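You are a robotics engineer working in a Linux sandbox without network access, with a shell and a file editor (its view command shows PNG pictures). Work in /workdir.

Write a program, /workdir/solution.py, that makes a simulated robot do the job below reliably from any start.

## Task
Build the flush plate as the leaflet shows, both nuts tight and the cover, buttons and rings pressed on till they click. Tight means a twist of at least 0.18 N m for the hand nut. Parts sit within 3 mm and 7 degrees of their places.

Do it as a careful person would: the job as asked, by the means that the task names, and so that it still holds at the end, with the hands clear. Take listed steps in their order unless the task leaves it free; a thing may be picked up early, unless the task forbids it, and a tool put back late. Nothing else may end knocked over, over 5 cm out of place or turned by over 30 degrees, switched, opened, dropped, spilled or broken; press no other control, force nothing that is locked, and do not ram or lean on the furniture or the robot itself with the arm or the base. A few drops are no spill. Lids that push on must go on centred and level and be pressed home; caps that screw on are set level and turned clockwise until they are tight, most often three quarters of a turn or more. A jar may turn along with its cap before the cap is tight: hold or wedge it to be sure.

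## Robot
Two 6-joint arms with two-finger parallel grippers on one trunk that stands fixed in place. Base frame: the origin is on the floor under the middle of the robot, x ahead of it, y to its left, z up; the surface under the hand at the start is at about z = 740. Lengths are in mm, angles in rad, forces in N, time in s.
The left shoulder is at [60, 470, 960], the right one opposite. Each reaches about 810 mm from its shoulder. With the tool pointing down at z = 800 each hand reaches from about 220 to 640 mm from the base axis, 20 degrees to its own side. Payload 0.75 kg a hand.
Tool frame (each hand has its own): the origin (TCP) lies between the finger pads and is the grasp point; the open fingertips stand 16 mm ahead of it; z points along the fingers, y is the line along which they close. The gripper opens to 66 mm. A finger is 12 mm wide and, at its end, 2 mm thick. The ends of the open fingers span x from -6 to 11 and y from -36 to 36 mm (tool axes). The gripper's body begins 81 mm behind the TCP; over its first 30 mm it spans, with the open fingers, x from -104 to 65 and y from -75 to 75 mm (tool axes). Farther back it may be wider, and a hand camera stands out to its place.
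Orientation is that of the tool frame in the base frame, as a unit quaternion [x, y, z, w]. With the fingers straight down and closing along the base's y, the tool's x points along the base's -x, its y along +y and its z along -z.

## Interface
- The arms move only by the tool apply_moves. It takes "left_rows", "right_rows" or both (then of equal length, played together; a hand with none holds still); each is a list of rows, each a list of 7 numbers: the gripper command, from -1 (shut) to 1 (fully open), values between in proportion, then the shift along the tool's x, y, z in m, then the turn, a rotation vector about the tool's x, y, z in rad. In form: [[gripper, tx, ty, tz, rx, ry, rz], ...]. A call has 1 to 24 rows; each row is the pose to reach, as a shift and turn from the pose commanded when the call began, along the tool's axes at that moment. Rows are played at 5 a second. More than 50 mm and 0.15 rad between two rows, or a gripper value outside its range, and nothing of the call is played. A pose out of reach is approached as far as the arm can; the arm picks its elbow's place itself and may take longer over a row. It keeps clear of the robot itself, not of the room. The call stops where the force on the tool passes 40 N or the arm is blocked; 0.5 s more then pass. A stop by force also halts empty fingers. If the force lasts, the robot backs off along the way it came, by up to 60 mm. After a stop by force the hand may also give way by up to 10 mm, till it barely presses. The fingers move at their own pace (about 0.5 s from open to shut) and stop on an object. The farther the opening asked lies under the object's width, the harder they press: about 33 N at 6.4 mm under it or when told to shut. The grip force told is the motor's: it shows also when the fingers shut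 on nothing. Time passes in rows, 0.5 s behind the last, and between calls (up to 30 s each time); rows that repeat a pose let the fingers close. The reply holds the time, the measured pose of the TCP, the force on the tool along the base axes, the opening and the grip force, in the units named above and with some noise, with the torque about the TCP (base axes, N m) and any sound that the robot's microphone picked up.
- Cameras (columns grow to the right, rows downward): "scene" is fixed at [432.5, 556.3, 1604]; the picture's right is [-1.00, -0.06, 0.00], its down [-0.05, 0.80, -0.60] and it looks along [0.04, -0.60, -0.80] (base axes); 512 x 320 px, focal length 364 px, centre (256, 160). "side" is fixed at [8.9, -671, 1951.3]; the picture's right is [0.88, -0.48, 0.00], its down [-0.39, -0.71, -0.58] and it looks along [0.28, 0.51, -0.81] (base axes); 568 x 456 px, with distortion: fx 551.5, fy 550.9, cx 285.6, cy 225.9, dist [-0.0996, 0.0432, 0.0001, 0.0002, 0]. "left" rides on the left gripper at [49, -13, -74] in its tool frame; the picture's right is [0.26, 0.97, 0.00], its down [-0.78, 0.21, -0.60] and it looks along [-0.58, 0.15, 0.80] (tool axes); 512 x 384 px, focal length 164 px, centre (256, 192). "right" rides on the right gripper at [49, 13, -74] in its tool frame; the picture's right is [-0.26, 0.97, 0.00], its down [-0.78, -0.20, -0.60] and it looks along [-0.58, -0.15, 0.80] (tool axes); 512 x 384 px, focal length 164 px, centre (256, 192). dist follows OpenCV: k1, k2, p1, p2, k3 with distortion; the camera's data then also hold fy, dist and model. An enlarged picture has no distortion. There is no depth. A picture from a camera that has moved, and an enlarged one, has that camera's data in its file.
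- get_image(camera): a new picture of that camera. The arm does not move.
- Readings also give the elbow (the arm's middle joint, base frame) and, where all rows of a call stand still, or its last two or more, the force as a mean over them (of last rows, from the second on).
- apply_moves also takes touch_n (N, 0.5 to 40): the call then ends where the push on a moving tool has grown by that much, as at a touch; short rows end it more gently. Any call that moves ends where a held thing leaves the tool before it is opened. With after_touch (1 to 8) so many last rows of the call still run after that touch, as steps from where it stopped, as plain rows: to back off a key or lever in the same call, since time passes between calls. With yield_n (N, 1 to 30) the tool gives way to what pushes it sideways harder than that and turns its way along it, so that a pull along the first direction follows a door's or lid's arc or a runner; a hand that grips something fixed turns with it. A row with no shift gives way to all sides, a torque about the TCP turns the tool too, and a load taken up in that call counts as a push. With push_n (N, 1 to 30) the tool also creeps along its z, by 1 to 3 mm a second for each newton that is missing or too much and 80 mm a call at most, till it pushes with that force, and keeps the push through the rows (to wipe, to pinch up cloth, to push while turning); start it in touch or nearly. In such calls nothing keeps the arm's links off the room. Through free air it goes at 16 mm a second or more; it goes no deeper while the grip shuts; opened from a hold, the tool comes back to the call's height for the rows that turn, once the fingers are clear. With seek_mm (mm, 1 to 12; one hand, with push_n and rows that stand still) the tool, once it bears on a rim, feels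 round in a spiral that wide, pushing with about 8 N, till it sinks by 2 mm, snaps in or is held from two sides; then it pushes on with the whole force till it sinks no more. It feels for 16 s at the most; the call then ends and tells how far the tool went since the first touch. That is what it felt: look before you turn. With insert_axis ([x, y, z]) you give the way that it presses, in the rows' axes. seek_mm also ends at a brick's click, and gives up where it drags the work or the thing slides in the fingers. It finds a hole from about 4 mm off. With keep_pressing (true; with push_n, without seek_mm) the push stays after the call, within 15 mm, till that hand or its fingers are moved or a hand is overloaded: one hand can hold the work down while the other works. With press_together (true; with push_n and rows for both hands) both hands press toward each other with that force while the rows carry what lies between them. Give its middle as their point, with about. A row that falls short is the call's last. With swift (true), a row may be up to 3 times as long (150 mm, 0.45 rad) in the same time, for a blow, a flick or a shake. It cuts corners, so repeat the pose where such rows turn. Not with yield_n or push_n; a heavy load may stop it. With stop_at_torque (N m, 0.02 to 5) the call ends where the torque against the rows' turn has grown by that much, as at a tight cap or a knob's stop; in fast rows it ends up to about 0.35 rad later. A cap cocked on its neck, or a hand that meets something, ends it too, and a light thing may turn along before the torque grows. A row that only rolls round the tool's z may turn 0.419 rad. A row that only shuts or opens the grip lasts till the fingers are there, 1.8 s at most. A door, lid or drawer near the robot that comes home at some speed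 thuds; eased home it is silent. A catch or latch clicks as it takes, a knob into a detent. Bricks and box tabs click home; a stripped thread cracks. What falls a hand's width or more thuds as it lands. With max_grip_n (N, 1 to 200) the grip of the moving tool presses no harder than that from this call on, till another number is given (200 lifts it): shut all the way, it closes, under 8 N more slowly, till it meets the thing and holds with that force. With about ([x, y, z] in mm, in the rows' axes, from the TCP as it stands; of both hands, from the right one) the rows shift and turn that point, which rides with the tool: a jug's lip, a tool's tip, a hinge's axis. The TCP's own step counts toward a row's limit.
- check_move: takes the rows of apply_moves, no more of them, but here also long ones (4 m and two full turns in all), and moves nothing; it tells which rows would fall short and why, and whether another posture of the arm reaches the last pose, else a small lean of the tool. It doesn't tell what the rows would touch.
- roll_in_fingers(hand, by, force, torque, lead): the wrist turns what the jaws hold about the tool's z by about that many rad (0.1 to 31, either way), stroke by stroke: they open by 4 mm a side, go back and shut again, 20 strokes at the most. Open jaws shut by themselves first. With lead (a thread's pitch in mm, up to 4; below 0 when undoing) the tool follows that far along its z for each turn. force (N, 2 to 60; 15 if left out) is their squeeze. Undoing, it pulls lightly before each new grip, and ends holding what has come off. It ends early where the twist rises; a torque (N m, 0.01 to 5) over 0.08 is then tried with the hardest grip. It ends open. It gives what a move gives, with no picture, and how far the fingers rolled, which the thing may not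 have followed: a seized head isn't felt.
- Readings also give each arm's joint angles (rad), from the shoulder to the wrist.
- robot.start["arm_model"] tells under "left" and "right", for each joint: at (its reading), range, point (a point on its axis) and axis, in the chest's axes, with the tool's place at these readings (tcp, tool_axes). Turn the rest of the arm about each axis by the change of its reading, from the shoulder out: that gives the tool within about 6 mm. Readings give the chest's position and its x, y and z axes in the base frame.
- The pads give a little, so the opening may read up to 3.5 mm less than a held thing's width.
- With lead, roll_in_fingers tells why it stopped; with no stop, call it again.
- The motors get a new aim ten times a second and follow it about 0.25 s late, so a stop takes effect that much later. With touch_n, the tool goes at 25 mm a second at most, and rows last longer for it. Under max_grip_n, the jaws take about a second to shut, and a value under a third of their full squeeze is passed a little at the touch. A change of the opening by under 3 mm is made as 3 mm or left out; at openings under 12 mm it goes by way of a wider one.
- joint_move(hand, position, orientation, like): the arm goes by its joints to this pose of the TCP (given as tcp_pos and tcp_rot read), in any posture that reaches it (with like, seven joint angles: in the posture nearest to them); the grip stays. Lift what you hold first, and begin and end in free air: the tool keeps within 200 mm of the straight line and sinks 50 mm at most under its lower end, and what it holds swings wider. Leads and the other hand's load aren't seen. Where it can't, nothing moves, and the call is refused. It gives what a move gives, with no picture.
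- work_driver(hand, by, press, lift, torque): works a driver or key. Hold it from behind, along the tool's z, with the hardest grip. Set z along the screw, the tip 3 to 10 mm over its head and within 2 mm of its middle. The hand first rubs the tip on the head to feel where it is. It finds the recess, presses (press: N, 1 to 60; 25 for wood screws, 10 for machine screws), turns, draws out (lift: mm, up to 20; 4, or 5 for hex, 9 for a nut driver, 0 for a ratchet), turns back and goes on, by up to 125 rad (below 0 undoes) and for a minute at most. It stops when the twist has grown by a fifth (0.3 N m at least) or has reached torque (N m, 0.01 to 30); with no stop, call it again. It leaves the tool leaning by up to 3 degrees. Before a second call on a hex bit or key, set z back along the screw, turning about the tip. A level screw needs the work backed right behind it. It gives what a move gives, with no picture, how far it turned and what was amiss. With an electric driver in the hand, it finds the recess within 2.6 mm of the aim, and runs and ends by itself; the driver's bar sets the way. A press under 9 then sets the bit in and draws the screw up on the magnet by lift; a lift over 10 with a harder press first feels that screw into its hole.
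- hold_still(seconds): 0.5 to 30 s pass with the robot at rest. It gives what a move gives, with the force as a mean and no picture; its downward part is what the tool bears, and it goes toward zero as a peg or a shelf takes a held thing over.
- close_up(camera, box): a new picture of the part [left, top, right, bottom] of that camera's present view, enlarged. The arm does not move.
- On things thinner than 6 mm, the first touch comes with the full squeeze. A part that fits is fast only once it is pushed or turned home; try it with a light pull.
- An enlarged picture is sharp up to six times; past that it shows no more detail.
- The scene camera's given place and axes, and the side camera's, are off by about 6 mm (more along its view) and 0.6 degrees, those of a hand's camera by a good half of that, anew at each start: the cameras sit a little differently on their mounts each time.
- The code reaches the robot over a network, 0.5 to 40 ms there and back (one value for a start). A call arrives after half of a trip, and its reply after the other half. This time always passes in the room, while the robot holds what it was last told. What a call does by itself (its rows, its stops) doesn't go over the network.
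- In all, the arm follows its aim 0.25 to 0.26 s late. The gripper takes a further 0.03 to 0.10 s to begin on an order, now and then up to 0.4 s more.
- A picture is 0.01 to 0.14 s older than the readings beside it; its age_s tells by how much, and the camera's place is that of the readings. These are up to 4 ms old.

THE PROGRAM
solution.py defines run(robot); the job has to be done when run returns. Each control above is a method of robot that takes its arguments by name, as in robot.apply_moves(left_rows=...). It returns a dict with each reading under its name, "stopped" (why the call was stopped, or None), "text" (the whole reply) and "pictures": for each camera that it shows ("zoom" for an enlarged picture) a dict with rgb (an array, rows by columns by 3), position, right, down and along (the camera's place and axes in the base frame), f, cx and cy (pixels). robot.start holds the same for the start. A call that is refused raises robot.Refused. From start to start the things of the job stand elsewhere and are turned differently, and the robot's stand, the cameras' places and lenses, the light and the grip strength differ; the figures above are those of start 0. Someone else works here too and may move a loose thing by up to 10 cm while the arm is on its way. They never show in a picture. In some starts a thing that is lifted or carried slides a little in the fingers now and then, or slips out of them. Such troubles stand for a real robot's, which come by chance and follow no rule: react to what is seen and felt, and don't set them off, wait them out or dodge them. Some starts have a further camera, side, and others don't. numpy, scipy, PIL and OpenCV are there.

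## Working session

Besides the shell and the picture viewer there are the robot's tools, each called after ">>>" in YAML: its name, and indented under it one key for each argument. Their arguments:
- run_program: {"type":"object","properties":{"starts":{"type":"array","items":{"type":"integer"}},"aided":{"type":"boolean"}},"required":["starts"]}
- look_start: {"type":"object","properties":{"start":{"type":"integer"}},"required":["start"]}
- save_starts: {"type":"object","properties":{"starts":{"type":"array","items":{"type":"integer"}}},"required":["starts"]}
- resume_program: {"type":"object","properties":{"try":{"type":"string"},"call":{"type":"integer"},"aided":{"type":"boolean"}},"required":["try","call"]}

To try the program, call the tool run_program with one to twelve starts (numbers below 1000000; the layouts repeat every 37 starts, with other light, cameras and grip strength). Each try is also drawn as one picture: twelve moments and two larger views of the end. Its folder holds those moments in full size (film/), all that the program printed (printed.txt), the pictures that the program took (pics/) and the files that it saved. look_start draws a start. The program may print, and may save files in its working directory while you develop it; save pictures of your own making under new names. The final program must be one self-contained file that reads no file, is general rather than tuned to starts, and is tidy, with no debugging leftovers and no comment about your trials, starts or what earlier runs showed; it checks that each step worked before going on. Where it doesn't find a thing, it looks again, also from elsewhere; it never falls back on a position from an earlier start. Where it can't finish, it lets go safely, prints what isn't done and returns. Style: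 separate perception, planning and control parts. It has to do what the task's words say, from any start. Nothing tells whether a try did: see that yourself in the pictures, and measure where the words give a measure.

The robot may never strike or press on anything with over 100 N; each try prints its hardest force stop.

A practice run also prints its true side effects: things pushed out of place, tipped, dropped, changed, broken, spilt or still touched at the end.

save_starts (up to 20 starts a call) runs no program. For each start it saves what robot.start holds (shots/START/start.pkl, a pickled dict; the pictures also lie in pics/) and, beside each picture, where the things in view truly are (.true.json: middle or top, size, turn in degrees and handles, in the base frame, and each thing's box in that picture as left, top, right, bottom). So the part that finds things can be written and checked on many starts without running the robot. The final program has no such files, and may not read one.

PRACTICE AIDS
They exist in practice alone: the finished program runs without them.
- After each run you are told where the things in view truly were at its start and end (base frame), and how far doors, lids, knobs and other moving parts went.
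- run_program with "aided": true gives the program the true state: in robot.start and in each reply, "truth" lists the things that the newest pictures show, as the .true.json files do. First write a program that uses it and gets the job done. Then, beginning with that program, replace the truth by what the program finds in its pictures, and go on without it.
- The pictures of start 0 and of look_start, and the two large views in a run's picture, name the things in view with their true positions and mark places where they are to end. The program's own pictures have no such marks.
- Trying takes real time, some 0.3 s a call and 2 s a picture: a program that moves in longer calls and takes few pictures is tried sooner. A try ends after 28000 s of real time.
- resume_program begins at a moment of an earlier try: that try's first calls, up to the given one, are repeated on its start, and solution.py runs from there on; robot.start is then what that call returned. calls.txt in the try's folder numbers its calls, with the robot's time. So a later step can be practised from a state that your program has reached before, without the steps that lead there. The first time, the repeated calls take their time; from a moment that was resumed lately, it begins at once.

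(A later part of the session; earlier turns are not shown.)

```bash
cd /workdir; cat src/d_tell.py src/e_plan.py
```

```text
SEARCHED = np.array([[-175.0, -460.0], [215.0, 440.0]])
SURE, DOUBTFUL = 0.42, 0.25  # evidence for a part


def tilt_trust(kind):
    """How far a part's outline is to be believed about its tilt: a spring's coils slant by themselves."""
    return 0.05 if kind is SPRING else 1.0


class Scene:
    """What is believed about the work place, and how the hands' pictures keep it up to date."""

    def __init__(self):
        self.plate, self.board, self.leaflet = Body(plate_shape()), Body(board_shape()), Body(leaflet_shape())
        self.furniture = [Body(fixtures_shape()), Body(room_shape())]
        self.parts = parts_list()

    @property
    def fixed(self):
        return [self.plate, self.board, self.leaflet]

    @property
    def lying(self):
        """The parts that are known to lie somewhere, built in or loose."""
        return [part for part in self.parts if part.pose is not None]

    def things(self, but=None):
        return self.fixed + [part for part in self.lying if part is not but]

    def obstacles(self, but=None):
        return self.things(but) + self.furniture

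    @staticmethod
    def hand(arm):
        """The fingers of a hand and what they hold."""
        bodies = [Body(fingers_shape(arm.gap), arm.pose)]
        return bodies + [Body(arm.load.shape, arm.pose @ arm.hold)] if arm.load else bodies

    def locate(self, arm, pictures, close=False):
        """Finds the camera in the work frame; from close by, by the assembly alone."""
        if not close and len(arm.calibration.sights) < 3:
            self.locate(arm, pictures, close=True)
        marks = [self.plate] + [part for part in self.lying if part.seated and part.kind is not SPRING]
        marks += [] if close else [self.board, self.leaflet]
        others, camera = [body for body in self.things() if body not in marks], pictures[-1].pose
        cov = arm.calibration.camera_cov(arm.q) * 1.5 + spread(0.5, 0.001)
        vague = np.trace(cov[:3, :3]) > 10 ** 2
        match, jumped = None, False
        for attempt in range(8 if vague else 3):
            wider = attempt > (3 if vague else 0)
            trial = Match(pictures, marks, cov + wider * Calibration.JUMP, camera[:3, 3], self.hand(arm), others, attempt)
            if match is None or trial.share > match.share + 0.06 * wider:
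                match, jumped = trial, wider
            if match.share > 0.55 and attempt >= 2 * vague:
                break
        if match.share > (0.5 if vague or jumped else 0.3):
            arm.calibration.learn(arm.q, inv(match.moved(np.eye(4))) @ camera, match.information, jumped)
        for picture in pictures:
            picture.pose = arm.calibration.camera(arm.q)
        return match

    def match_part(self, pictures, part, shift, tilt):
        """Matches a part that lies as believed, give or take these shifts and tilts."""
        tilt *= tilt_trust(part.kind)
        cov = spread(shift, (tilt, tilt, 0.05 if tilt_of(part.pose) > 0.05 else 0 if part.kind.round else 0.03))
        return Match(pictures, [part], cov, put(part.pose, part.kind.middle), self.things(part))

    def match_load(self, arm, pictures, slide):
        """Matches what a hand holds. It can slide along the pads and pivot between them, and may
        have done so by much more than expected."""
        fingers, load = self.hand(arm)
        axes, best = np.kron(np.eye(2), fingers.pose[:3, :3]), None
        for picture in pictures:
            picture.screens = [fingers]
        for attempt, width in enumerate((slide, 3, 3, 7, 7)):
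            cov = axes @ spread((width, 0.4, width), (0.012, 0.03 * width * tilt_trust(arm.load.kind), 0.012)) @ axes.T
            match = Match(pictures, [load], cov, put(fingers.pose, PINCH), self.things(), seed=attempt)
            if best is None or match.share > best.share + 0.04:
                best = match
            if best.share > 0.65:
                break
        return best

    def prepare(self, arm, picture):
        """Readies a picture for searching: notes where the hand was, and the board's colour."""
        picture.screens = self.hand(arm)
        points = grid(BOARD[0], (100, BOARD[1, 1]), 8).reshape(-1, 2) @ np.eye(2, 3)
        points = points[picture.shows(points, self.things(self.board))]
        if len(points) > 40:
            colours = picture.colours(points[None])[0]
            warmth = colours[:, 0] - colours[:, 2]
            arm.wood = np.median(colours[warmth >= np.median(warmth)], axis=0)
        picture.wood = arm.wood
        return picture

    def evidence(self, pictures, kind, pose, bodies):
        """How surely pictures show a part near a pose (0 to 1, or None if none shows that place),
        and its best pose."""
        middle = put(pose, kind.middle)
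        near = sorted((p for p in pictures if p.shows(put(pose, kind.core), bodies).mean() > 0.5),
                      key=lambda p: norm(p.pose[:3, 3] - middle) / p.focal)[:3]
        if not near:
            return None, pose
        cov = spread(2, 0.2) if tilt_of(pose) > 0.05 else spread((2, 2, 1), (0.01, 0.01, 0))
        match = Match(near, [Body(kind.shape, pose)], cov if kind.round else spread(5, (0.03, 0.03, 0.1)), middle, bodies)
        core = put(match.moved(pose), kind.core)
        colours = [p.likeness(core[None, shown], kind.colour) for p in near if (shown := p.shows(core, bodies)).any()]
        return match.share * min(1, 0.2 + 1.6 * np.mean(colours or [0])), match.moved(pose)

    def review(self, pictures, reach=np.inf):
        """Forgets the places of those loose parts that pictures from near by do not show there."""
        for part in self.lying:
            near = [p for p in pictures if norm(p.pose[:3, 3] - part.pose[:3, 3]) < reach
                    and p.shows(put(part.pose, part.kind.core), self.things(part)).all()]
            if near and not part.seated and self.evidence(near, part.kind, part.pose, self.things(part))[0] < DOUBTFUL:
                part.lose()

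    def resting_places(self, kind, region, spacing, heaped):
        """Points of a region on which a part may lie: on the wide flat tops, or also on other things."""
        cells = grid(*region, spacing).reshape(-1, 2)
        fitted = [part for part in self.lying if part.seated]
        cells = cells[relief(cells, self.furniture[1:] + [self.leaflet]) < 0]
        tops = relief(cells, [self.plate, self.board, *self.furniture, *fitted])
        floors = np.where(((cells > BOARD[0] - 2) & (cells < BOARD[1] + 2)).all(1), 0, COUNTER)
        floors = np.where((np.abs(cells) < PLATE_HALF).all(1), PLATE_TOP, floors)
        for cover in (part for part in self.lying if part.kind is COVER):
            on_it = (np.abs(put(inv(cover.pose), cells @ np.eye(2, 3))[:, :2]) < COVER_HALF).all(1)
            floors = np.where(on_it, cover.pose[2, 3] + COVER.height, floors)
        places = [np.c_[cells, floors + (8 if kind is BRACE else 0)]]
        if heaped:
            high = np.flatnonzero(tops > floors + 3)
            near = cKDTree(cells[high]).query(cells)[0] < kind.radius if len(high) else []
            places += [np.c_[cells, floors + height][near] for height in (-8, 6, 12, 18, 24, 30)]
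        places = np.vstack(places)
        for part in self.lying:
            if not part.seated:
                local = put(inv(part.pose), places + kind.middle)
                inside = norm(local[:, :2], axis=1) < part.kind.radius if part.kind.round else part.shape.distance(local) < 0
                places = places[~inside]
        return places

    def search(self, pictures, kind, toppled=False, region=SEARCHED, heaped=False):
        """The likeliest poses of a part, other than those of the known ones, each after its evidence."""
        bodies, spacing = self.things(), 2.5 if kind.round else 6.0
        places = self.resting_places(kind, region, spacing, heaped)
        middles = places + kind.middle
        shown = np.array([p.shows(middles, bodies) * (p.focal / norm(middles - p.pose[:3, 3], axis=1)).clip(0, 1.5) ** 2
                          for p in pictures])
        attitudes = kind.attitudes(toppled)
        scores = np.array([scan_for(kind, attitude, places, spacing, pictures, shown) for attitude in attitudes])
        found, least = [], 0.5 * scores.max(initial=0)
        while len(found) < (8 if toppled else 4) and scores.max(initial=0) > least:
            k, n = np.unravel_index(scores.argmax(), scores.shape)
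            evidence, pose = self.evidence(pictures, kind, shifted(attitudes[k], places[n]), bodies)
            found.append((evidence or 0 if (clearance(put(pose, kind.core), bodies) < -1).mean() < 0.3 else 0, pose))
            alike = [np.trace(other[:3, :3].T @ attitudes[k][:3, :3]) > 2.6 for other in attitudes]
            scores[np.ix_(alike, norm(places - places[n], axis=1) < 0.5 * kind.radius + 6)] = 0
        return sorted(found, key=lambda one: -one[0])


# ======================================================================================
# Planning
# ======================================================================================

LONGEST_STRETCH = 596.0
NEAREST_WRIST = 200.0  # along the base's x, to stay clear of the trunk
TRAVEL_HEIGHT = 80.0  # of the fingertips and of what they hold
STROKE_STEP = 0.135  # turn round a nut in one row
TRAVEL_STEP = np.array([0.06, 0.06, 0.1, 0.12, 0.12, 0.13])  # of each joint in one row


def pinching(spot, heading, tilt):
    """The tool's pose with the pads over a spot, and the fingertips' lowest edge at its height."""
    rotation = pointing(heading, tilt)
    return frame(spot + Z * (6 * np.cos(tilt) + 5 * abs(np.sin(tilt))) - rotation @ PINCH, rotation)


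class Grip:
    """A way to hold a part: the tool's pose in the part's frame, and the width between the pads."""

    def __init__(self, tool, tilt, width, cost):
        self.tool, self.tilt, self.width, self.cost = tool, tilt, width, cost + 2.5 * tilt ** 2
        self.opening = min(width + 14, 66)


def grips(kind, pose):
    """The ways to take a part that has this pose."""
    found = [Grip(pinching((x, y, kind.tips), heading, tilt), tilt, width, cost)
             for x, y, heading, width, cost in kind.pinches for tilt in np.radians(np.arange(-10, 51, 5))]
    if kind.round and tilt_of(pose) > 0.05:
        waist, along = put(pose, Z * kind.waist), np.arctan2(pose[1, 2], pose[0, 2])
        found += [Grip(inv(pose) @ pinching(waist - Z * depth, heading, tilt), tilt, 2 * kind.radius, 8 / depth)
                  for depth in (7, 4.5, 2) for heading in (along, along + np.pi) for tilt in np.radians(np.arange(-40, 56, 5))]
    return found


def squeezed(kind, hold, tool_in_part):
    """A part's pose in the tool's frame once the pads have centred it, and squared it if it is round."""
    spot = put(hold @ tool_in_part, PINCH)
    askew = turn_of((hold @ tool_in_part)[:3, :3]) * (1, 0, 1) * kind.round
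    return nudged(hold, -np.r_[Y * spot[1], askew], spot)


def room_for_tool(poses, gap, bodies):
    """The least room that the hand has at these poses, after an allowance that grows up the hand."""
    local = tool_points(gap)
    allowance = 0.07 * norm(local - PINCH, axis=1).clip(10, 150) - 0.7
    points = np.vstack([put(pose, local) for pose in poses])
    return (clearance(points, bodies).reshape(len(poses), -1) - allowance).min()


def points_down(tool):
    return tool[2, 2] < -0.45


def stretch_strain(stretch):
    return np.where((stretch > 200) & (stretch < LONGEST_STRETCH), (np.maximum(stretch - 545, 0) / 42) ** 2, np.inf)


def strain(calibration, tool, force=0.0):
    """How hard it is for an arm to work at a pose, pressing down; infinite where it cannot."""
    link, in_base = calibration.link, inv(calibration.base) @ tool
    cost = float(stretch_strain(link.stretch(in_base))) if points_down(tool) else np.inf
    if np.isinf(cost) or put(in_base, -Z * link.hand)[0] < NEAREST_WRIST:
        return np.inf
    q = calibration.true_joints(tool) - calibration.values[4:10]
    q[1] += 0.0025 * force
    if (q < link.low + 0.06).any() or (q > link.high - 0.03).any() or abs(q[3]) > 1.5 or q[4] < 0.25:
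        return np.inf
    return cost + 0.15 * q[3] ** 2 + 0.12 * q[5] ** 2


def best_tool(calibration, tools, gap, bodies, limit=np.inf, force=0.0):
    """The cost and the best of some tool poses, each of which is to be reached from above."""
    best = limit, None
    for cost, k in sorted((strain(calibration, tool, force), k) for k, tool in enumerate(tools)):
        if cost >= best[0]:
            break
        room = room_for_tool([raised(tools[k], height) for height in (0, 12, 30)], gap, bodies)
        cost += 2 * max(0, 1 - room / 2) ** 2
        if room > 0 and cost < best[0]:
            best = cost, tools[k]
    return best if best[1] is not None else (np.inf, None)


def spun(kind, pose, tool_in_part):
    """The tool poses for all the turns of a part that come to the same."""
    return [pose @ level(0, 0, 0, spin) @ tool_in_part for spin in kind.spins]


class Move:
    """One arm takes a part from `source` with a grip, at the tool pose `take`, and sets it down at `place`."""

    def __init__(self, arm, grip, source, take, place, cost):
        self.arm, self.grip, self.source, self.take, self.place, self.cost = arm, grip, source, take, place, cost


def plan_move(arms, kind, source, targets, bodies):
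    """The best move of a part from one pose to any of some others, or None."""
    options = []
    for arm in arms:
        for grip in grips(kind, source):
            ends = [[tool for pose in poses for tool in spun(kind, pose, grip.tool)] for poses in ([source], targets)]
            least = grip.cost + sum(min(strain(arm.calibration, tool) for tool in tools) for tools in ends)
            options.append((least, len(options), arm, grip, ends))
    best = None
    for least, _, arm, grip, (takes, sets) in sorted(options):
        if least >= (best.cost if best else np.inf):
            break
        take_cost, take = best_tool(arm.calibration, takes, grip.opening, bodies + [Body(kind.shape, source)])
        if take is not None:
            set_cost, tool = best_tool(arm.calibration, sets, grip.width + 8, bodies)
            if grip.cost + take_cost + set_cost < (best.cost if best else np.inf):
                best = Move(arm, grip, source, take, tool @ inv(grip.tool), grip.cost + take_cost + set_cost)
    return best


def plan_direct(arms, kind, source, target, bodies):
    return plan_move(arms, kind, source, [target], bodies)


def free_places(kind, bodies):
    """Poses in which a part can stand on the board or on the back plate, and a cost for each."""
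    cells, spots = grid(BOARD[0] - 100, BOARD[1] + 100, 2), grid(BOARD[0] + 36, BOARD[1] - 36, 8).reshape(-1, 2)
    heights, around = relief(cells, bodies), grid([-kind.radius] * 2, [kind.radius] * 2, 3).reshape(-1, 2)
    solids = [around[kind.shape.distance(np.c_[around, np.full(len(around), z)]) <= 0] for z in (1, kind.height - 4)]
    places, costs = [], []
    for floor in (0, PLATE_TOP):
        rooms = [2 * distance_transform_edt(heights < floor + z) - 1 for z in (1, 30 if kind is COVER else 1)]
        for yaw in np.arange(0, 2 * np.pi / len(kind.spins) - 0.01, np.pi / 12):
            under = [tuple(np.round((spots.T[:, :, None] + (turn(Z * yaw)[:2, :2] @ solid.T)[:, None]
                                     - cells[0, 0, :, None, None]) / 2).astype(int)) for solid in solids]
            room = np.minimum(*[room[covered].min(1) for room, covered in zip(rooms, under)])
            free = (room > 2.5) & ((heights[under[0]] > floor - 1).mean(1) > 0.75)
            places += [level(x, y, floor, yaw) for x, y in spots[free]]
            costs += list(1.5 * np.maximum(0, 1 - room[free] / 14))
    return np.array(places).reshape(-1, 4, 4), np.array(costs)


def plan_relay(arms, kind, source, target, bodies):
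    """A move to a free place from which the part can be taken on to its target, or None."""
    places, crowding = free_places(kind, bodies)
    costs = crowding.copy()
    for end in (source, target):
        least = np.full(len(places), np.inf)
        for arm in arms:
            for grip in (grip for grip in grips(kind, end) if points_down(grip.tool)):
                cost = grip.cost + best_tool(arm.calibration, spun(kind, end, grip.tool), grip.opening, bodies)[0]
                if np.isfinite(cost):
                    tools = spun(kind, inv(arm.calibration.base) @ places, grip.tool)
                    least = np.minimum(least, cost + stretch_strain(arm.link.stretch(np.array(tools))).min(0))
        costs += least
    relays = []
    for _ in range(30):
        if len(relays) >= 4 or not np.isfinite(costs).any():
            break
        place, extra = places[costs.argmin()], crowding[costs.argmin()]
        costs[(norm(places[:, :3, 3] - place[:3, 3], axis=1) < 20) & (places[:, :3, 0] @ place[:3, 0] > 0.99)] = np.inf
        first = plan_direct(arms, kind, source, place, bodies)
        second = first and plan_direct(arms, kind, place, target, bodies)
        if second:
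            first.cost += second.cost + extra
            relays.append(first)
    return min(relays, key=lambda move: move.cost, default=None)


def plan_righting(arms, kind, source, target, bodies):
    """A move that leaves a toppled part on a roomy place, as near to standing as can be, or None."""
    places, crowding = free_places(kind, bodies)
    spots = []
    for place in places[np.argsort(crowding + norm(places[:, :2, 3] - (-110, 0), axis=1) / 600)]:
        if len(spots) < 4 and all(norm(place[:3, 3] - spot[:3, 3]) > 80 for spot in spots):
            spots.append(place)
    for tilt in np.radians((15, 45, 70, 80, 90, 100)):
        if tilt < tilt_of(source) + 0.2:
            targets = [raised(spot, 2) @ kind.grounded(k * np.pi / 6, tilt) for spot in spots for k in range(12)]
            if move := plan_move(arms, kind, source, targets, bodies):
                return move
    return None


def plan_rest(arm, bodies):
    """A free place near by on which an arm can set down what it holds."""
    kind = arm.load.kind
    places, costs = free_places(kind, bodies)
    costs += norm(places[:, :3, 3] - arm.pose[:3, 3], axis=1) / 200
    tools = np.array(spun(kind, inv(arm.calibration.base) @ places, inv(arm.hold)))
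    costs += stretch_strain(arm.link.stretch(tools)).min(0)
    for place in places[np.argsort(costs)[:120:3]]:
        tools = spun(kind, raised(place, 3), inv(arm.hold))
        if best_tool(arm.calibration, tools, arm.gap + 8, bodies)[1] is not None:
            return place
    return places[costs.argmin()]


def within_reach(calibration, pose, stretch=585):
    """The pose, drawn toward the shoulder as far as the arm would be stretched more than that."""
    wrist = pose[:3, 3] - pose[:3, 2] * calibration.link.hand - put(calibration.base, calibration.link.shoulder)
    return shifted(pose, -unit(wrist) * max(0, norm(wrist) - stretch))


def route(calibration, start, goal, points, bodies):
    """Joint postures that take the hand up, across and down. `points` ride with the tool."""
    def room(postures):
        return [clearance(put(calibration.tool(q), points), bodies).min() for q in postures]

    ends = [within_reach(calibration, raised(pose, max(0, TRAVEL_HEIGHT - put(pose, points)[:, 2].min())), 592)
            for pose in (start, goal)]
    best = None
    for back in (0, 30, 60, 100, 150):
        aside = [within_reach(calibration, shifted(end, (-back, 0, back / 3))) for end in ends] if back else []
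        stops = [calibration.joints(pose, 1) for pose in (start, ends[0], *aside, ends[1], goal)]
        legs = [np.linspace(a, b, int(np.abs((b - a) / TRAVEL_STEP).max()) + 2)[1:] for a, b in zip(stops, stops[1:])]
        lack = min(25, *room([stops[1], stops[-2]])) - min(room(np.vstack(legs[1:-1])))
        if best is None or lack < best[0]:
            best = lack, np.vstack(legs)
        if lack < 3:
            break
    return best[1]


def plan_strokes(arm, nut, bodies):
    """The cost and the tool poses of the best clockwise stroke round a nut at this pose."""
    shoulder = put(arm.calibration.base, arm.link.shoulder)
    headings = np.arctan2(*(nut[:3, 3] - shoulder)[1::-1]) - np.arange(-12, 13) * STROKE_STEP
    best = np.inf, None
    for tilt in np.radians(np.arange(0, 51, 5)):
        tools = [pinching(put(nut, Z * NUT.tips), heading, tilt) for heading in headings]
        strains = np.array([strain(arm.calibration, tool) for tool in tools])
        for k in np.flatnonzero(np.isfinite(strains)):
            if room_for_tool([tools[k]], 2 * NUT.radius + 14, bodies) < 0.5:
                strains[k] = np.inf
        for first in range(len(tools)):
            for last in range(first + 5, len(tools) + 1):
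                cost = 40 / (last - first - 1) + 4 * tilt ** 2 + strains[first:last].max()
                if cost < best[0]:
                    best = cost, tools[first:last]
    return best


def view_pose(arm, target, bodies, distance=250, lean=0.8, aside=0.0):
    """A pose of the tool, leaning away from the shoulder, that has a point in the upper half of
    the camera's picture, which the fingers leave free."""
    target, calibration = np.array(target, float), arm.calibration
    heading = np.arctan2(*(target - put(calibration.base, arm.link.shoulder))[1::-1])
    rotation = pointing(heading + aside, lean)
    camera = rotation @ calibration.camera_in_tool[:3]
    pose = frame(target - camera[:, :3] @ unit((0, -0.5, 1)) * distance - camera[:, 3], rotation)
    while room_for_tool([within_reach(calibration, pose)], arm.OPEN, bodies) < 25:
        pose = shifted(pose, (-10, 0, 3))
    return within_reach(calibration, pose)


def parking_pose(arm):
    side = np.sign(arm.link.shoulder[1])
    return arm.calibration.base @ frame(arm.link.shoulder + (220, -90 * side, 40), pointing(-0.4 * side, 0.1))


def plan_press(arms, spot, gap, bodies):
    """The arm and the tool's pose with which the fingertips best press down on a spot."""
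    best = np.inf, None, None
    for arm in arms:
        for tilt in np.radians(np.arange(5, 51, 5)):
            rotations = [pointing(heading, tilt) for heading in np.arange(24) * np.pi / 12]
            tools = [frame(spot + 3 * Z - rotation @ TIP, rotation) for rotation in rotations]
            cost, tool = best_tool(arm.calibration, tools, gap, bodies, force=30)
            if cost + 4 * tilt ** 2 < best[0]:
                best = cost + 4 * tilt ** 2, arm, raised(tool, -3)
    return best[1:]
```

```bash
cd /workdir; cat src/f_arm.py dev/job.py; cat solution.py; ls dev | head -100
```

```text
# ======================================================================================
# Control
# ======================================================================================

class Trouble(Exception):
    """A step did not work, but may work when it is tried again."""


class Lost(Exception):
    """The job cannot be finished."""


class Arm:
    """One arm with its hand and camera. Poses are true poses of the tool in the work frame."""

    SAG = np.array([0, 10, 0, 0, 0, 0]) / 1000  # how far a joint gives under the arm's weight
    PLAY = np.array([2.0, 15.5, 2.8, 2, 1.5, 2.5]) / 1000  # how far a joint's order leads before it moves
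    STEP = np.array([0.5, 0.5, 0.8, 1.2, 1.2, 1.5]) / 1000  # the least turn that is worth an order
    STIFFNESS = np.array([43, 265, 227, 78, 37, 10.4]) * 1000  # N mm per rad
    OPEN = 66.0

    def __init__(self, robot, side):
        self.robot, self.side, start = robot, side, robot.start
        model, chest = start['arm_model'][side], np.round(np.array(start['chest position']) / 5) * 5
        self.link = Linkage(model, chest)
        self.aim = self.link.forward(self.link.inverse(frame(model['tcp'] + chest, np.transpose(model['tool_axes']))))
        self.blank = Picture(start['pictures'][side])
        self.told_mount = inv(self.aim) @ self.blank.told
        self.clicked, self.wood = False, None
        self._read(start)
        self.order, self.slack, self.opening = self.q, self.SAG, self.OPEN
        self.calibration, self.load, self.hold, self.parked = None, None, None, False

    def _read(self, reply):
        side = self.side
        self.told = frame(reply[side + '_tcp_pos'], Rotation.from_quat(reply[side + '_tcp_rot']).as_matrix())
        self.q = self.link.fuse(self.told, reply[side + '_joint angles'])
        self.force, self.torque = np.array(reply[side + '_force']), np.array(reply[side + '_ft_torque'])
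        self.gap, self.squeeze = reply[side + '_finger_gap'], reply[side + '_grip_force']
        self.stopped, self.fell_short = reply.get('stopped'), any('out of reach' in key for key in reply)
        self.clicked |= 'snap' in (reply.get('heard') or '')

    @property
    def pose(self):
        return self.calibration.tool(self.q)

    def send(self, orders, **options):
        """Plays joint orders, a row each or more. Tells whether they ran to their end."""
        poses, last = [], self.aim
        for order in orders:
            step = step_between(last, self.link.forward(np.clip(order, self.link.low + 0.01, self.link.high - 0.01)))
            count = int(max(norm(step[:3]) / 48, norm(step[3:]) / 0.145)) + 1
            poses += [nudged(last, step * (k + 1) / count) for k in range(count)]
            last = poses[-1]
        for first in range(0, len(poses), 24):
            steps = [inv(self.aim) @ pose for pose in poses[first:first + 24]]
            rows = [[float(v) for v in (2 * self.opening / self.OPEN - 1, *s[:3, 3] / 1000, *turn_of(s[:3, :3]))]
                    for s in steps]
            self._read(self.robot.apply_moves(**{self.side + '_rows': rows}, **options))
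            self.aim, self.order = poses[first + len(rows) - 1], np.clip(orders[-1], self.link.low + 0.01, self.link.high - 0.01)
            if self.stopped:
                self.aim, self.order, self.slack = self.told, self.q, self.SAG
                return False
        return True

    def follow(self, postures, rest=0, opening=None, afresh=True, push=0.0, **options):
        """Goes through joint postures, and takes up each joint's play where it turns round.

        With an opening, the fingers move first. With a push, they press down on what they hold.
        Unless it starts afresh, the orders keep what they lead the joints by."""
        start, orders = self.q, []
        if afresh:
            self.slack = np.clip(self.order - start + self.SAG, -self.PLAY, self.PLAY)
        if opening is not None:
            self.opening, orders = opening, [self.order]
        first = start - self.SAG + self.slack if afresh else self.order
        at, order, slack = start, first + self.lean(push, PINCH), self.slack
        for posture in postures:
            moves = np.abs(posture - at) > self.STEP
            taut = np.where(moves, np.sign(posture - at) * self.PLAY, slack)
            order = order + moves * (posture - at) + taut - slack
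            at, slack = np.where(moves, posture, at), taut
            orders.append(order)
        if not self.send(orders + orders[-1:] * rest, **options):
            return False
        felt = np.clip(self.slack + (self.order - first) - (self.q - start), -self.PLAY, self.PLAY)
        self.slack = np.where(np.abs(at - start) > 0.015, slack, felt)
        return True

    def postures(self, goals, pace):
        """Postures along straight lines through the goals, about `pace` mm apart."""
        last, postures = self.pose, []
        for goal in goals:
            step = step_between(last, goal)
            count = int(max(norm(step[:3]), 300 * norm(step[3:])) / pace) + 1
            postures += [self.calibration.joints(nudged(last, step * (k + 1) / count), 1) for k in range(count)]
            last = goal
        return postures

    def go(self, *goals, pace=28, **options):
        return self.follow(self.postures(goals, pace), **options)

    def set_gap(self, opening, **options):
        self.opening = float(np.clip(opening, 0, self.OPEN))
        self.send([self.order] * 3, **options)

    def miss(self, goal, point=np.zeros(3)):
        """How far a point of the tool is above its goal, and the step that it would still be off
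        if the shoulder alone, the least precise joint, took it to that height."""
        pose = self.pose
        at, error = put(pose, point), np.r_[put(goal, point) - put(pose, point), step_between(pose, goal)[3:]]
        arc = self.jacobian(at)[:, 1]
        return -error[2], error - arc * error[2] / arc[2]

    def jacobian(self, at):
        base = self.calibration.base
        true = self.q + self.calibration.values[4:10]
        return np.kron(np.eye(2), base[:3, :3]) @ self.link.jacobian(true, put(inv(base), at))

    def trim(self, goal, point, drop=0.0, gain=0.8, onward=0.0):
        """Corrects part of what the tool is off its goal, and lowers it along the shoulder's arc.
        The other joints also make up for a goal that sinks onward."""
        if self.fell_short:
            raise Trouble('the %s arm cannot reach its goal' % self.side)
        error, jacobian = self.miss(goal, point)[1], self.jacobian(put(self.pose, point))
        ahead = self.miss(raised(goal, -onward), point)[1] - error
        error[3:] -= np.clip(error[3:], (-0.008, -0.008, 0), (0.008, 0.008, 0))
        change = np.linalg.solve(jacobian, gain * error + ahead)
        change[1] -= drop / jacobian[2, 1]
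        if drop >= 0 and -0.012 < change[1] < 0:
            change[1] = 0
        return self.follow([self.q + change / 2, self.q + change], afresh=False)

    def lean(self, force, point):
        """What the orders must lead by for a point of the tool to press down with a force."""
        return -force * self.jacobian(put(self.pose, point))[2] / self.STIFFNESS

    def bear(self, postures, force, point, **options):
        """Goes through postures while a point of the tool presses down."""
        self.slack = self.PLAY * (0, 1, 0, 0, 0, 0)
        lead = self.slack - self.SAG + self.lean(1, point) * np.reshape(force, (-1, 1))
        return self.send(list(np.array(postures) + lead), **options)

    def ease(self):
        """Takes off any push, and stays where it is."""
        self.bear([self.q] * 2, 0, PINCH)

    def rub(self, goal, point, width, force=3.0):
        """Slides a point of the tool in a spiral round its goal, under a light push."""
        jacobian = self.jacobian(put(goal, point))
        across = unit(jacobian[:3, 0])  # the waist is soft, so friction takes more of this way
        rows, offsets = 18, []
        for k in range(rows):
            radius = width * min(1, (k + 2) / (rows - 4))
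            offsets.append(np.cross(across, Z) * radius * np.cos(k) + across * (radius + 2.5) * np.sin(k))
        middle = self.calibration.joints(goal)
        return self.bear([middle + np.linalg.solve(jacobian, np.r_[offset, 0, 0, 0])
                          for offset in [0 * Z, *offsets, 0 * Z, 0 * Z]], force, point)

    def snap(self, around=None):
        """A picture of the hand camera, or an enlarged one that holds the given points."""
        if around is None:
            return self._placed(self.robot.get_image(camera=self.side)['pictures'][self.side])
        wide = self.blank
        wide.pose = self.calibration.camera(self.q)
        pixels = np.clip(wide.project(around)[0], 0, wide.size)
        half = wide.size / 2 * np.clip(((np.ptp(pixels, axis=0) + 12) / wide.size).max(), 1 / 6, 0.9)
        middle = np.clip((pixels.min(0) + pixels.max(0)) / 2, half, wide.size - half)
        return self._placed(self._enlarged(middle - half, middle + half))

    def mosaic(self):
        """The camera's whole view, put together from its enlarged quarters at one exposure."""
        whole, half = self.snap().rgb, self.blank.size // 2
        tiles = {(i, j): self._enlarged(half * (i, j), half * (i + 1, j + 1)) for i in (0, 1) for j in (0, 1)}
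        for (i, j), tile in tiles.items():
            quarter = whole[j * half[1]:(j + 1) * half[1], i * half[0]:(i + 1) * half[0]]
            tiles[i, j] = dict(tile, rgb=tile['rgb'] * (quarter.mean((0, 1)) / tile['rgb'].mean((0, 1))))
        return self._placed(dict(tiles[0, 0], rgb=np.vstack([np.hstack([tiles[i, j]['rgb'] for i in (0, 1)])
                                                             for j in (0, 1)])))

    def _enlarged(self, low, high):
        return self.robot.close_up(camera=self.side, box=[int(round(v)) for v in (*low, *high)])['pictures']['zoom']

    def _placed(self, data):
        picture = Picture(data)
        self.q = self.link.inverse(picture.told @ inv(self.told_mount))
        picture.pose = self.calibration.camera(self.q)
        return picture
"""dev wrappers: prints, pictures, truth"""
from harness import *
import functools,traceback
B=Builder
NOW={'show':True}
def say(s,*a): print('[%d]'%s.robot.n,*a)
def tell(s,p,at=None):
    if not hasattr(s.robot,'last_truth') or getattr(s,'o',None) is None: return
    c=[t for t in s.robot.last_truth if t['name']==TRUTH.get(p.name,p.name)]; at=p.seat[:3,3] if at is None else at
    if c:
        t=min(c,key=lambda t:norm(t['centre']-s.o-at)); print('     truth',p.name,t['centre']-s.o,'yaw',t['yaw'],'tilt',t['tilt'],np.array(t['foot_top_z'])-749)
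def show(s,a,pic,tag,extra=()):
    if not NOW['show']: return
    im=draw(pic,s.scene.things()+s.scene.hand(a)+list(extra),scale=1.5 if pic.size[0]<700 else 1,spacing=6,im=None if pic.size[0]>=700 else None) if 0 else draw(pic,s.scene.things()+s.scene.hand(a)+list(extra),scale=2 if pic.size[0]<700 else 1,spacing=6)
    cv2.imwrite('v%04d_%s.jpg'%(s.robot.n,tag),im[...,::-1])
def wrapm(cls,name):
    def deco(f):
        orig=getattr(cls,name)
        setattr(cls,name,lambda s,*a,**k:f(orig,s,*a,**k))
    return deco
@wrapm(Arm,'_read')
def _(o,s,r):
    o(s,r)
    if r.get('stopped'): print('   STOP',r['stopped'],'F',s.force,'T',s.torque)
    if r.get('heard'): print('   HEARD',repr(r['heard']))
@wrapm(Scene,'locate')
def _(o,s,a,pics,close=False):
    m=o(s,a,pics,close); NOW['pics']=pics
    if m.share<.5 or norm(m.step[:3])>3 or close: print('      locate',a.side,m.step*MR,'share %.2f n %d'%(m.share,m.count))
    return m
@wrapm(Scene,'match_part')
def _(o,s,pics,p,*r,**k):
    m=o(s,pics,p,*r,**k); NOW['m']=m; return m
@wrapm(Scene,'match_load')
def _(o,s,*r,**k):
    m=o(s,*r,**k); NOW['m']=m; return m
@wrapm(Scene,'search')
def _(o,s,pics,kind,toppled=False,*r,**k):
    t=time.process_time(); f=o(s,pics,kind,toppled,*r,**k)
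    print('    search',[n for n,v in KINDS.items() if v is kind][0],'toppled' if toppled else '','%.1fs'%(time.process_time()-t),' | '.join('%.2f %s t%.0f'%(e,np.round(p[:3,3]).astype(int),np.degrees(tilt_of(p))) for e,p in f[:3])); return f
@wrapm(Part,'lose')
def _(o,s,*r): print('   LOSE',s.name); o(s,*r)
@wrapm(B,'see_part')
def _(o,s,a,p,*r,**k):
    try: return o(s,a,p,*r,**k)
    finally:
        m=NOW['m']; say(s,'  part',p.name,m.step*MR,'share %.2f n %d'%(m.share,m.count),None if p.pose is None else p.pose[:3,3]); show(s,a,NOW['pics'][1],'part')
        if p.pose is not None: tell(s,p,p.pose[:3,3])
@wrapm(B,'see_load')
def _(o,s,a,*r,**k):
    o(s,a,*r,**k); m=NOW['m']; A=np.kron(np.eye(2),a.pose[:3,:3]); P=a.pose@a.hold
    say(s,'  held',A.T@m.step*MR,'share %.2f n %d'%(m.share,m.count),'at',P[:3,3],'axis',P[:2,2]*1e3,'gap',a.gap); show(s,a,NOW['pics'][1],'held')
@wrapm(B,'line_up')
def _(o,s,a,g,pt,*r,**k):
    n=s.robot.n; o(s,a,g,pt,*r,**k); h,e=a.miss(g,pt); say(s,'    up %d h %.1f'%(s.robot.n-n,h),e*MR)
@wrapm(B,'lower')
def _(o,s,a,g,pt,*r,**k):
    n=s.robot.n; h=o(s,a,g,pt,*r,**k); say(s,'    low %d h %.1f'%(s.robot.n-n,h),a.miss(raised(g,h),pt)[1]*MR,'Fz',a.force[2]); return h
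@wrapm(Arm,'rub')
def _(o,s,g,pt,w,*r,**k):
    x=o(s,g,pt,w,*r,**k); print('        rub',w,'h %.1f'%s.miss(g,pt)[0],'Fz',s.force[2]); return x
@wrapm(B,'take')
def _(o,s,p,m):
    say(s,'TAKE',p.name,m.arm.side,'tilt',round(np.degrees(m.grip.tilt)),'w',m.grip.width,'cost %.1f'%m.cost,'from',p.pose[:3,3],'to',m.place[:3,3]); o(s,p,m)
@wrapm(B,'stroke')
def _(o,s,a,tools,back,tw):
    r=o(s,a,tools,back,tw); c=[c for c in s.robot.calls[-4:] if 'stop_at_torque' in c[1]][-1][2]
    say(s,'    stroke %.2f'%r[0],r[1],'gap',c[a.side+'_finger_gap'],'Tz',c[a.side+'_ft_torque'][2],'Fz',c[a.side+'_force'][2],'back',a.miss(back[0],PINCH)[0].round(1)); return r
@wrapm(B,'tighten')
def _(o,s,n):
    dump(s,'tighten '+n.name); say(s,'TIGHTEN',n.name)
    if NOW.get('skip'): return
    o(s,n)
@wrapm(B,'press')
def _(o,s,p): say(s,'PRESS',p.name); o(s,p)
@wrapm(B,'survey')
def _(o,s,*a):
    say(s,'SURVEY',*a); pics=o(s,*a)
    if pics and NOW['show']: sheet([draw(p,s.scene.things(),scale=1,spacing=8) for p in pics],'v%04d_survey.jpg'%s.robot.n,cols=3,w=640,h=480)
    return pics
@wrapm(B,'look_closer')
def _(o,s,*a):
    say(s,'CLOSER',*a); pics=o(s,*a)
    if NOW['show']: sheet([draw(p,s.scene.things(),scale=1,spacing=8) for p in pics],'v%04d_closer.jpg'%s.robot.n,cols=3,w=512,h=384)
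    return pics
@wrapm(Scene,'evidence')
def _(o,s,pics,kind,pose,bodies):
    r=o(s,pics,kind,pose,bodies)
    if NOW.get('insp'): print('    evidence',[n for n,v in KINDS.items() if v is kind][0],pose[:3,3],'%.2f'%(r[0] or -1),r[1][:3,3])
    return r
@wrapm(B,'inspect')
def _(o,s,parts):
    dump(s,'inspect'); say(s,'INSPECT'); NOW['insp']=1; o(s,parts); NOW['insp']=0
@wrapm(Arm,'follow')
def _(o,s,postures,*r,**k):
    drops=NOW.get('drops',{})
    if s.load and drops.get(s.load.name) and len(postures)>8 and k.get('rest')==1:
        drops[s.load.name]-=1; rng=NOW['rng']; n=int(len(postures)*rng.uniform(.15,.85)); postures=list(postures)
        o(s,postures[:n]); print('   DROP',s.load.name,(s.pose@s.hold)[:3,3]); s.opening=min(66,s.gap+14); o(s,postures[n:n+2]); s.set_gap(0); s.stopped='dropped'
        return False
    return o(s,postures,*r,**k)
@wrapm(B,'fit')
def _(o,s,p):
    if p.seated: return
    if NOW.get('until')==p.name: raise KeyboardInterrupt
    dump(s,'fit '+p.name); say(s,'FIT',p.name,'cpu %.0f'%time.process_time(),time.strftime('%H:%M:%S'),'clock',s.robot.calls[-1][2].get('clock'))
    if not NOW.get('goon'): return o(s,p)
    try: o(s,p)
    except Lost as e: print('Not done (going on):',e)
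def byname(s): return {p.name:p for p in s.scene.parts}
def go(robot,run=None,ck=None,first=None,**opt):
    NOW.update(opt); NOW['rng']=np.random.default_rng(int(abs(robot.start['left_tcp_pos'][0]*10))+opt.get('seed',0)); out=sys.stdout; sys.stdout=open('o.txt','w',buffering=1)
    if run:
        s=restore(robot,run,ck); s.get_bearings=lambda:None; B.get_bearings=lambda s:None; del s.get_bearings
    else:
        s=B(Log(robot)); s.o=origin(robot.start['truth']) if robot.start.get('truth') else None
    try:
        if first: first(s)
        s.build()
    except KeyboardInterrupt: pass
    except Exception: traceback.print_exc(file=sys.stdout); traceback.print_exc(file=out)
    s.robot.save(); sys.stdout.flush(); sys.stdout=out
    print(''.join(l[:90].strip()+'; ' for l in open('o.txt') if any(k in l for k in ('Not done','is built'))),'calls',s.robot.n,'MB',__import__('resource').getrusage(0).ru_maxrss//1024)
def from_truth(s,T,parts):
    T=list(T)
    for p in parts:
        c=[t for t in T if t['name']==TRUTH.get(p.name,p.name)]
        if p.pose is not None: c.sort(key=lambda t:norm(t['centre'][:2]-s.o[:2]-p.pose[:2,3]))
        if not c: print('no truth for',p.name); continue
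        t=c[0]; T.remove(t)
        p.pose=level(t['centre'][0]-s.o[0],t['centre'][1]-s.o[1],t['foot_top_z'][0]-749,0 if p.kind.round else np.radians(t['yaw']+90))
import sys,os; sys.path.insert(0,'/workdir/dev')
from job import *
def run(robot):
    n=int(os.getcwd().split('start')[-1])
    drops={39:{'cross brace':1,'cover plate':1},43:{'cross brace':1,'cover plate':1},47:{'red push rod':2,'blue push rod':2},
           46:{'far hand nut':2,'spring on the red rod':2,'small flush button':2}}.get(n,{})
    go(robot,drops=drops,goon=True)
__pycache__
build.py
built.py
coil.py
devlib.py
ed.py
exp.py
exp1.py
exp2.py
fing.py
fitb.py
fitp.py
geo.py
harness.py
job.py
load.py
offline.py
replay.py
servo0.py
shares.py
sheet.py
summ.py
surv.py
t1.py
t10.py
t11.py
t12.py
t13.py
t14.py
t15.py
t16.py
t17.py
t18.py
t19.py
t2.py
t20.py
t21.py
t22.py
t23.py
t24.py
t25.py
t26.py
t27.py
t28.py
t3.py
t4.py
t5.py
t6.py
t7.py
t8.py
t9.py
tr.py
vis.py
```

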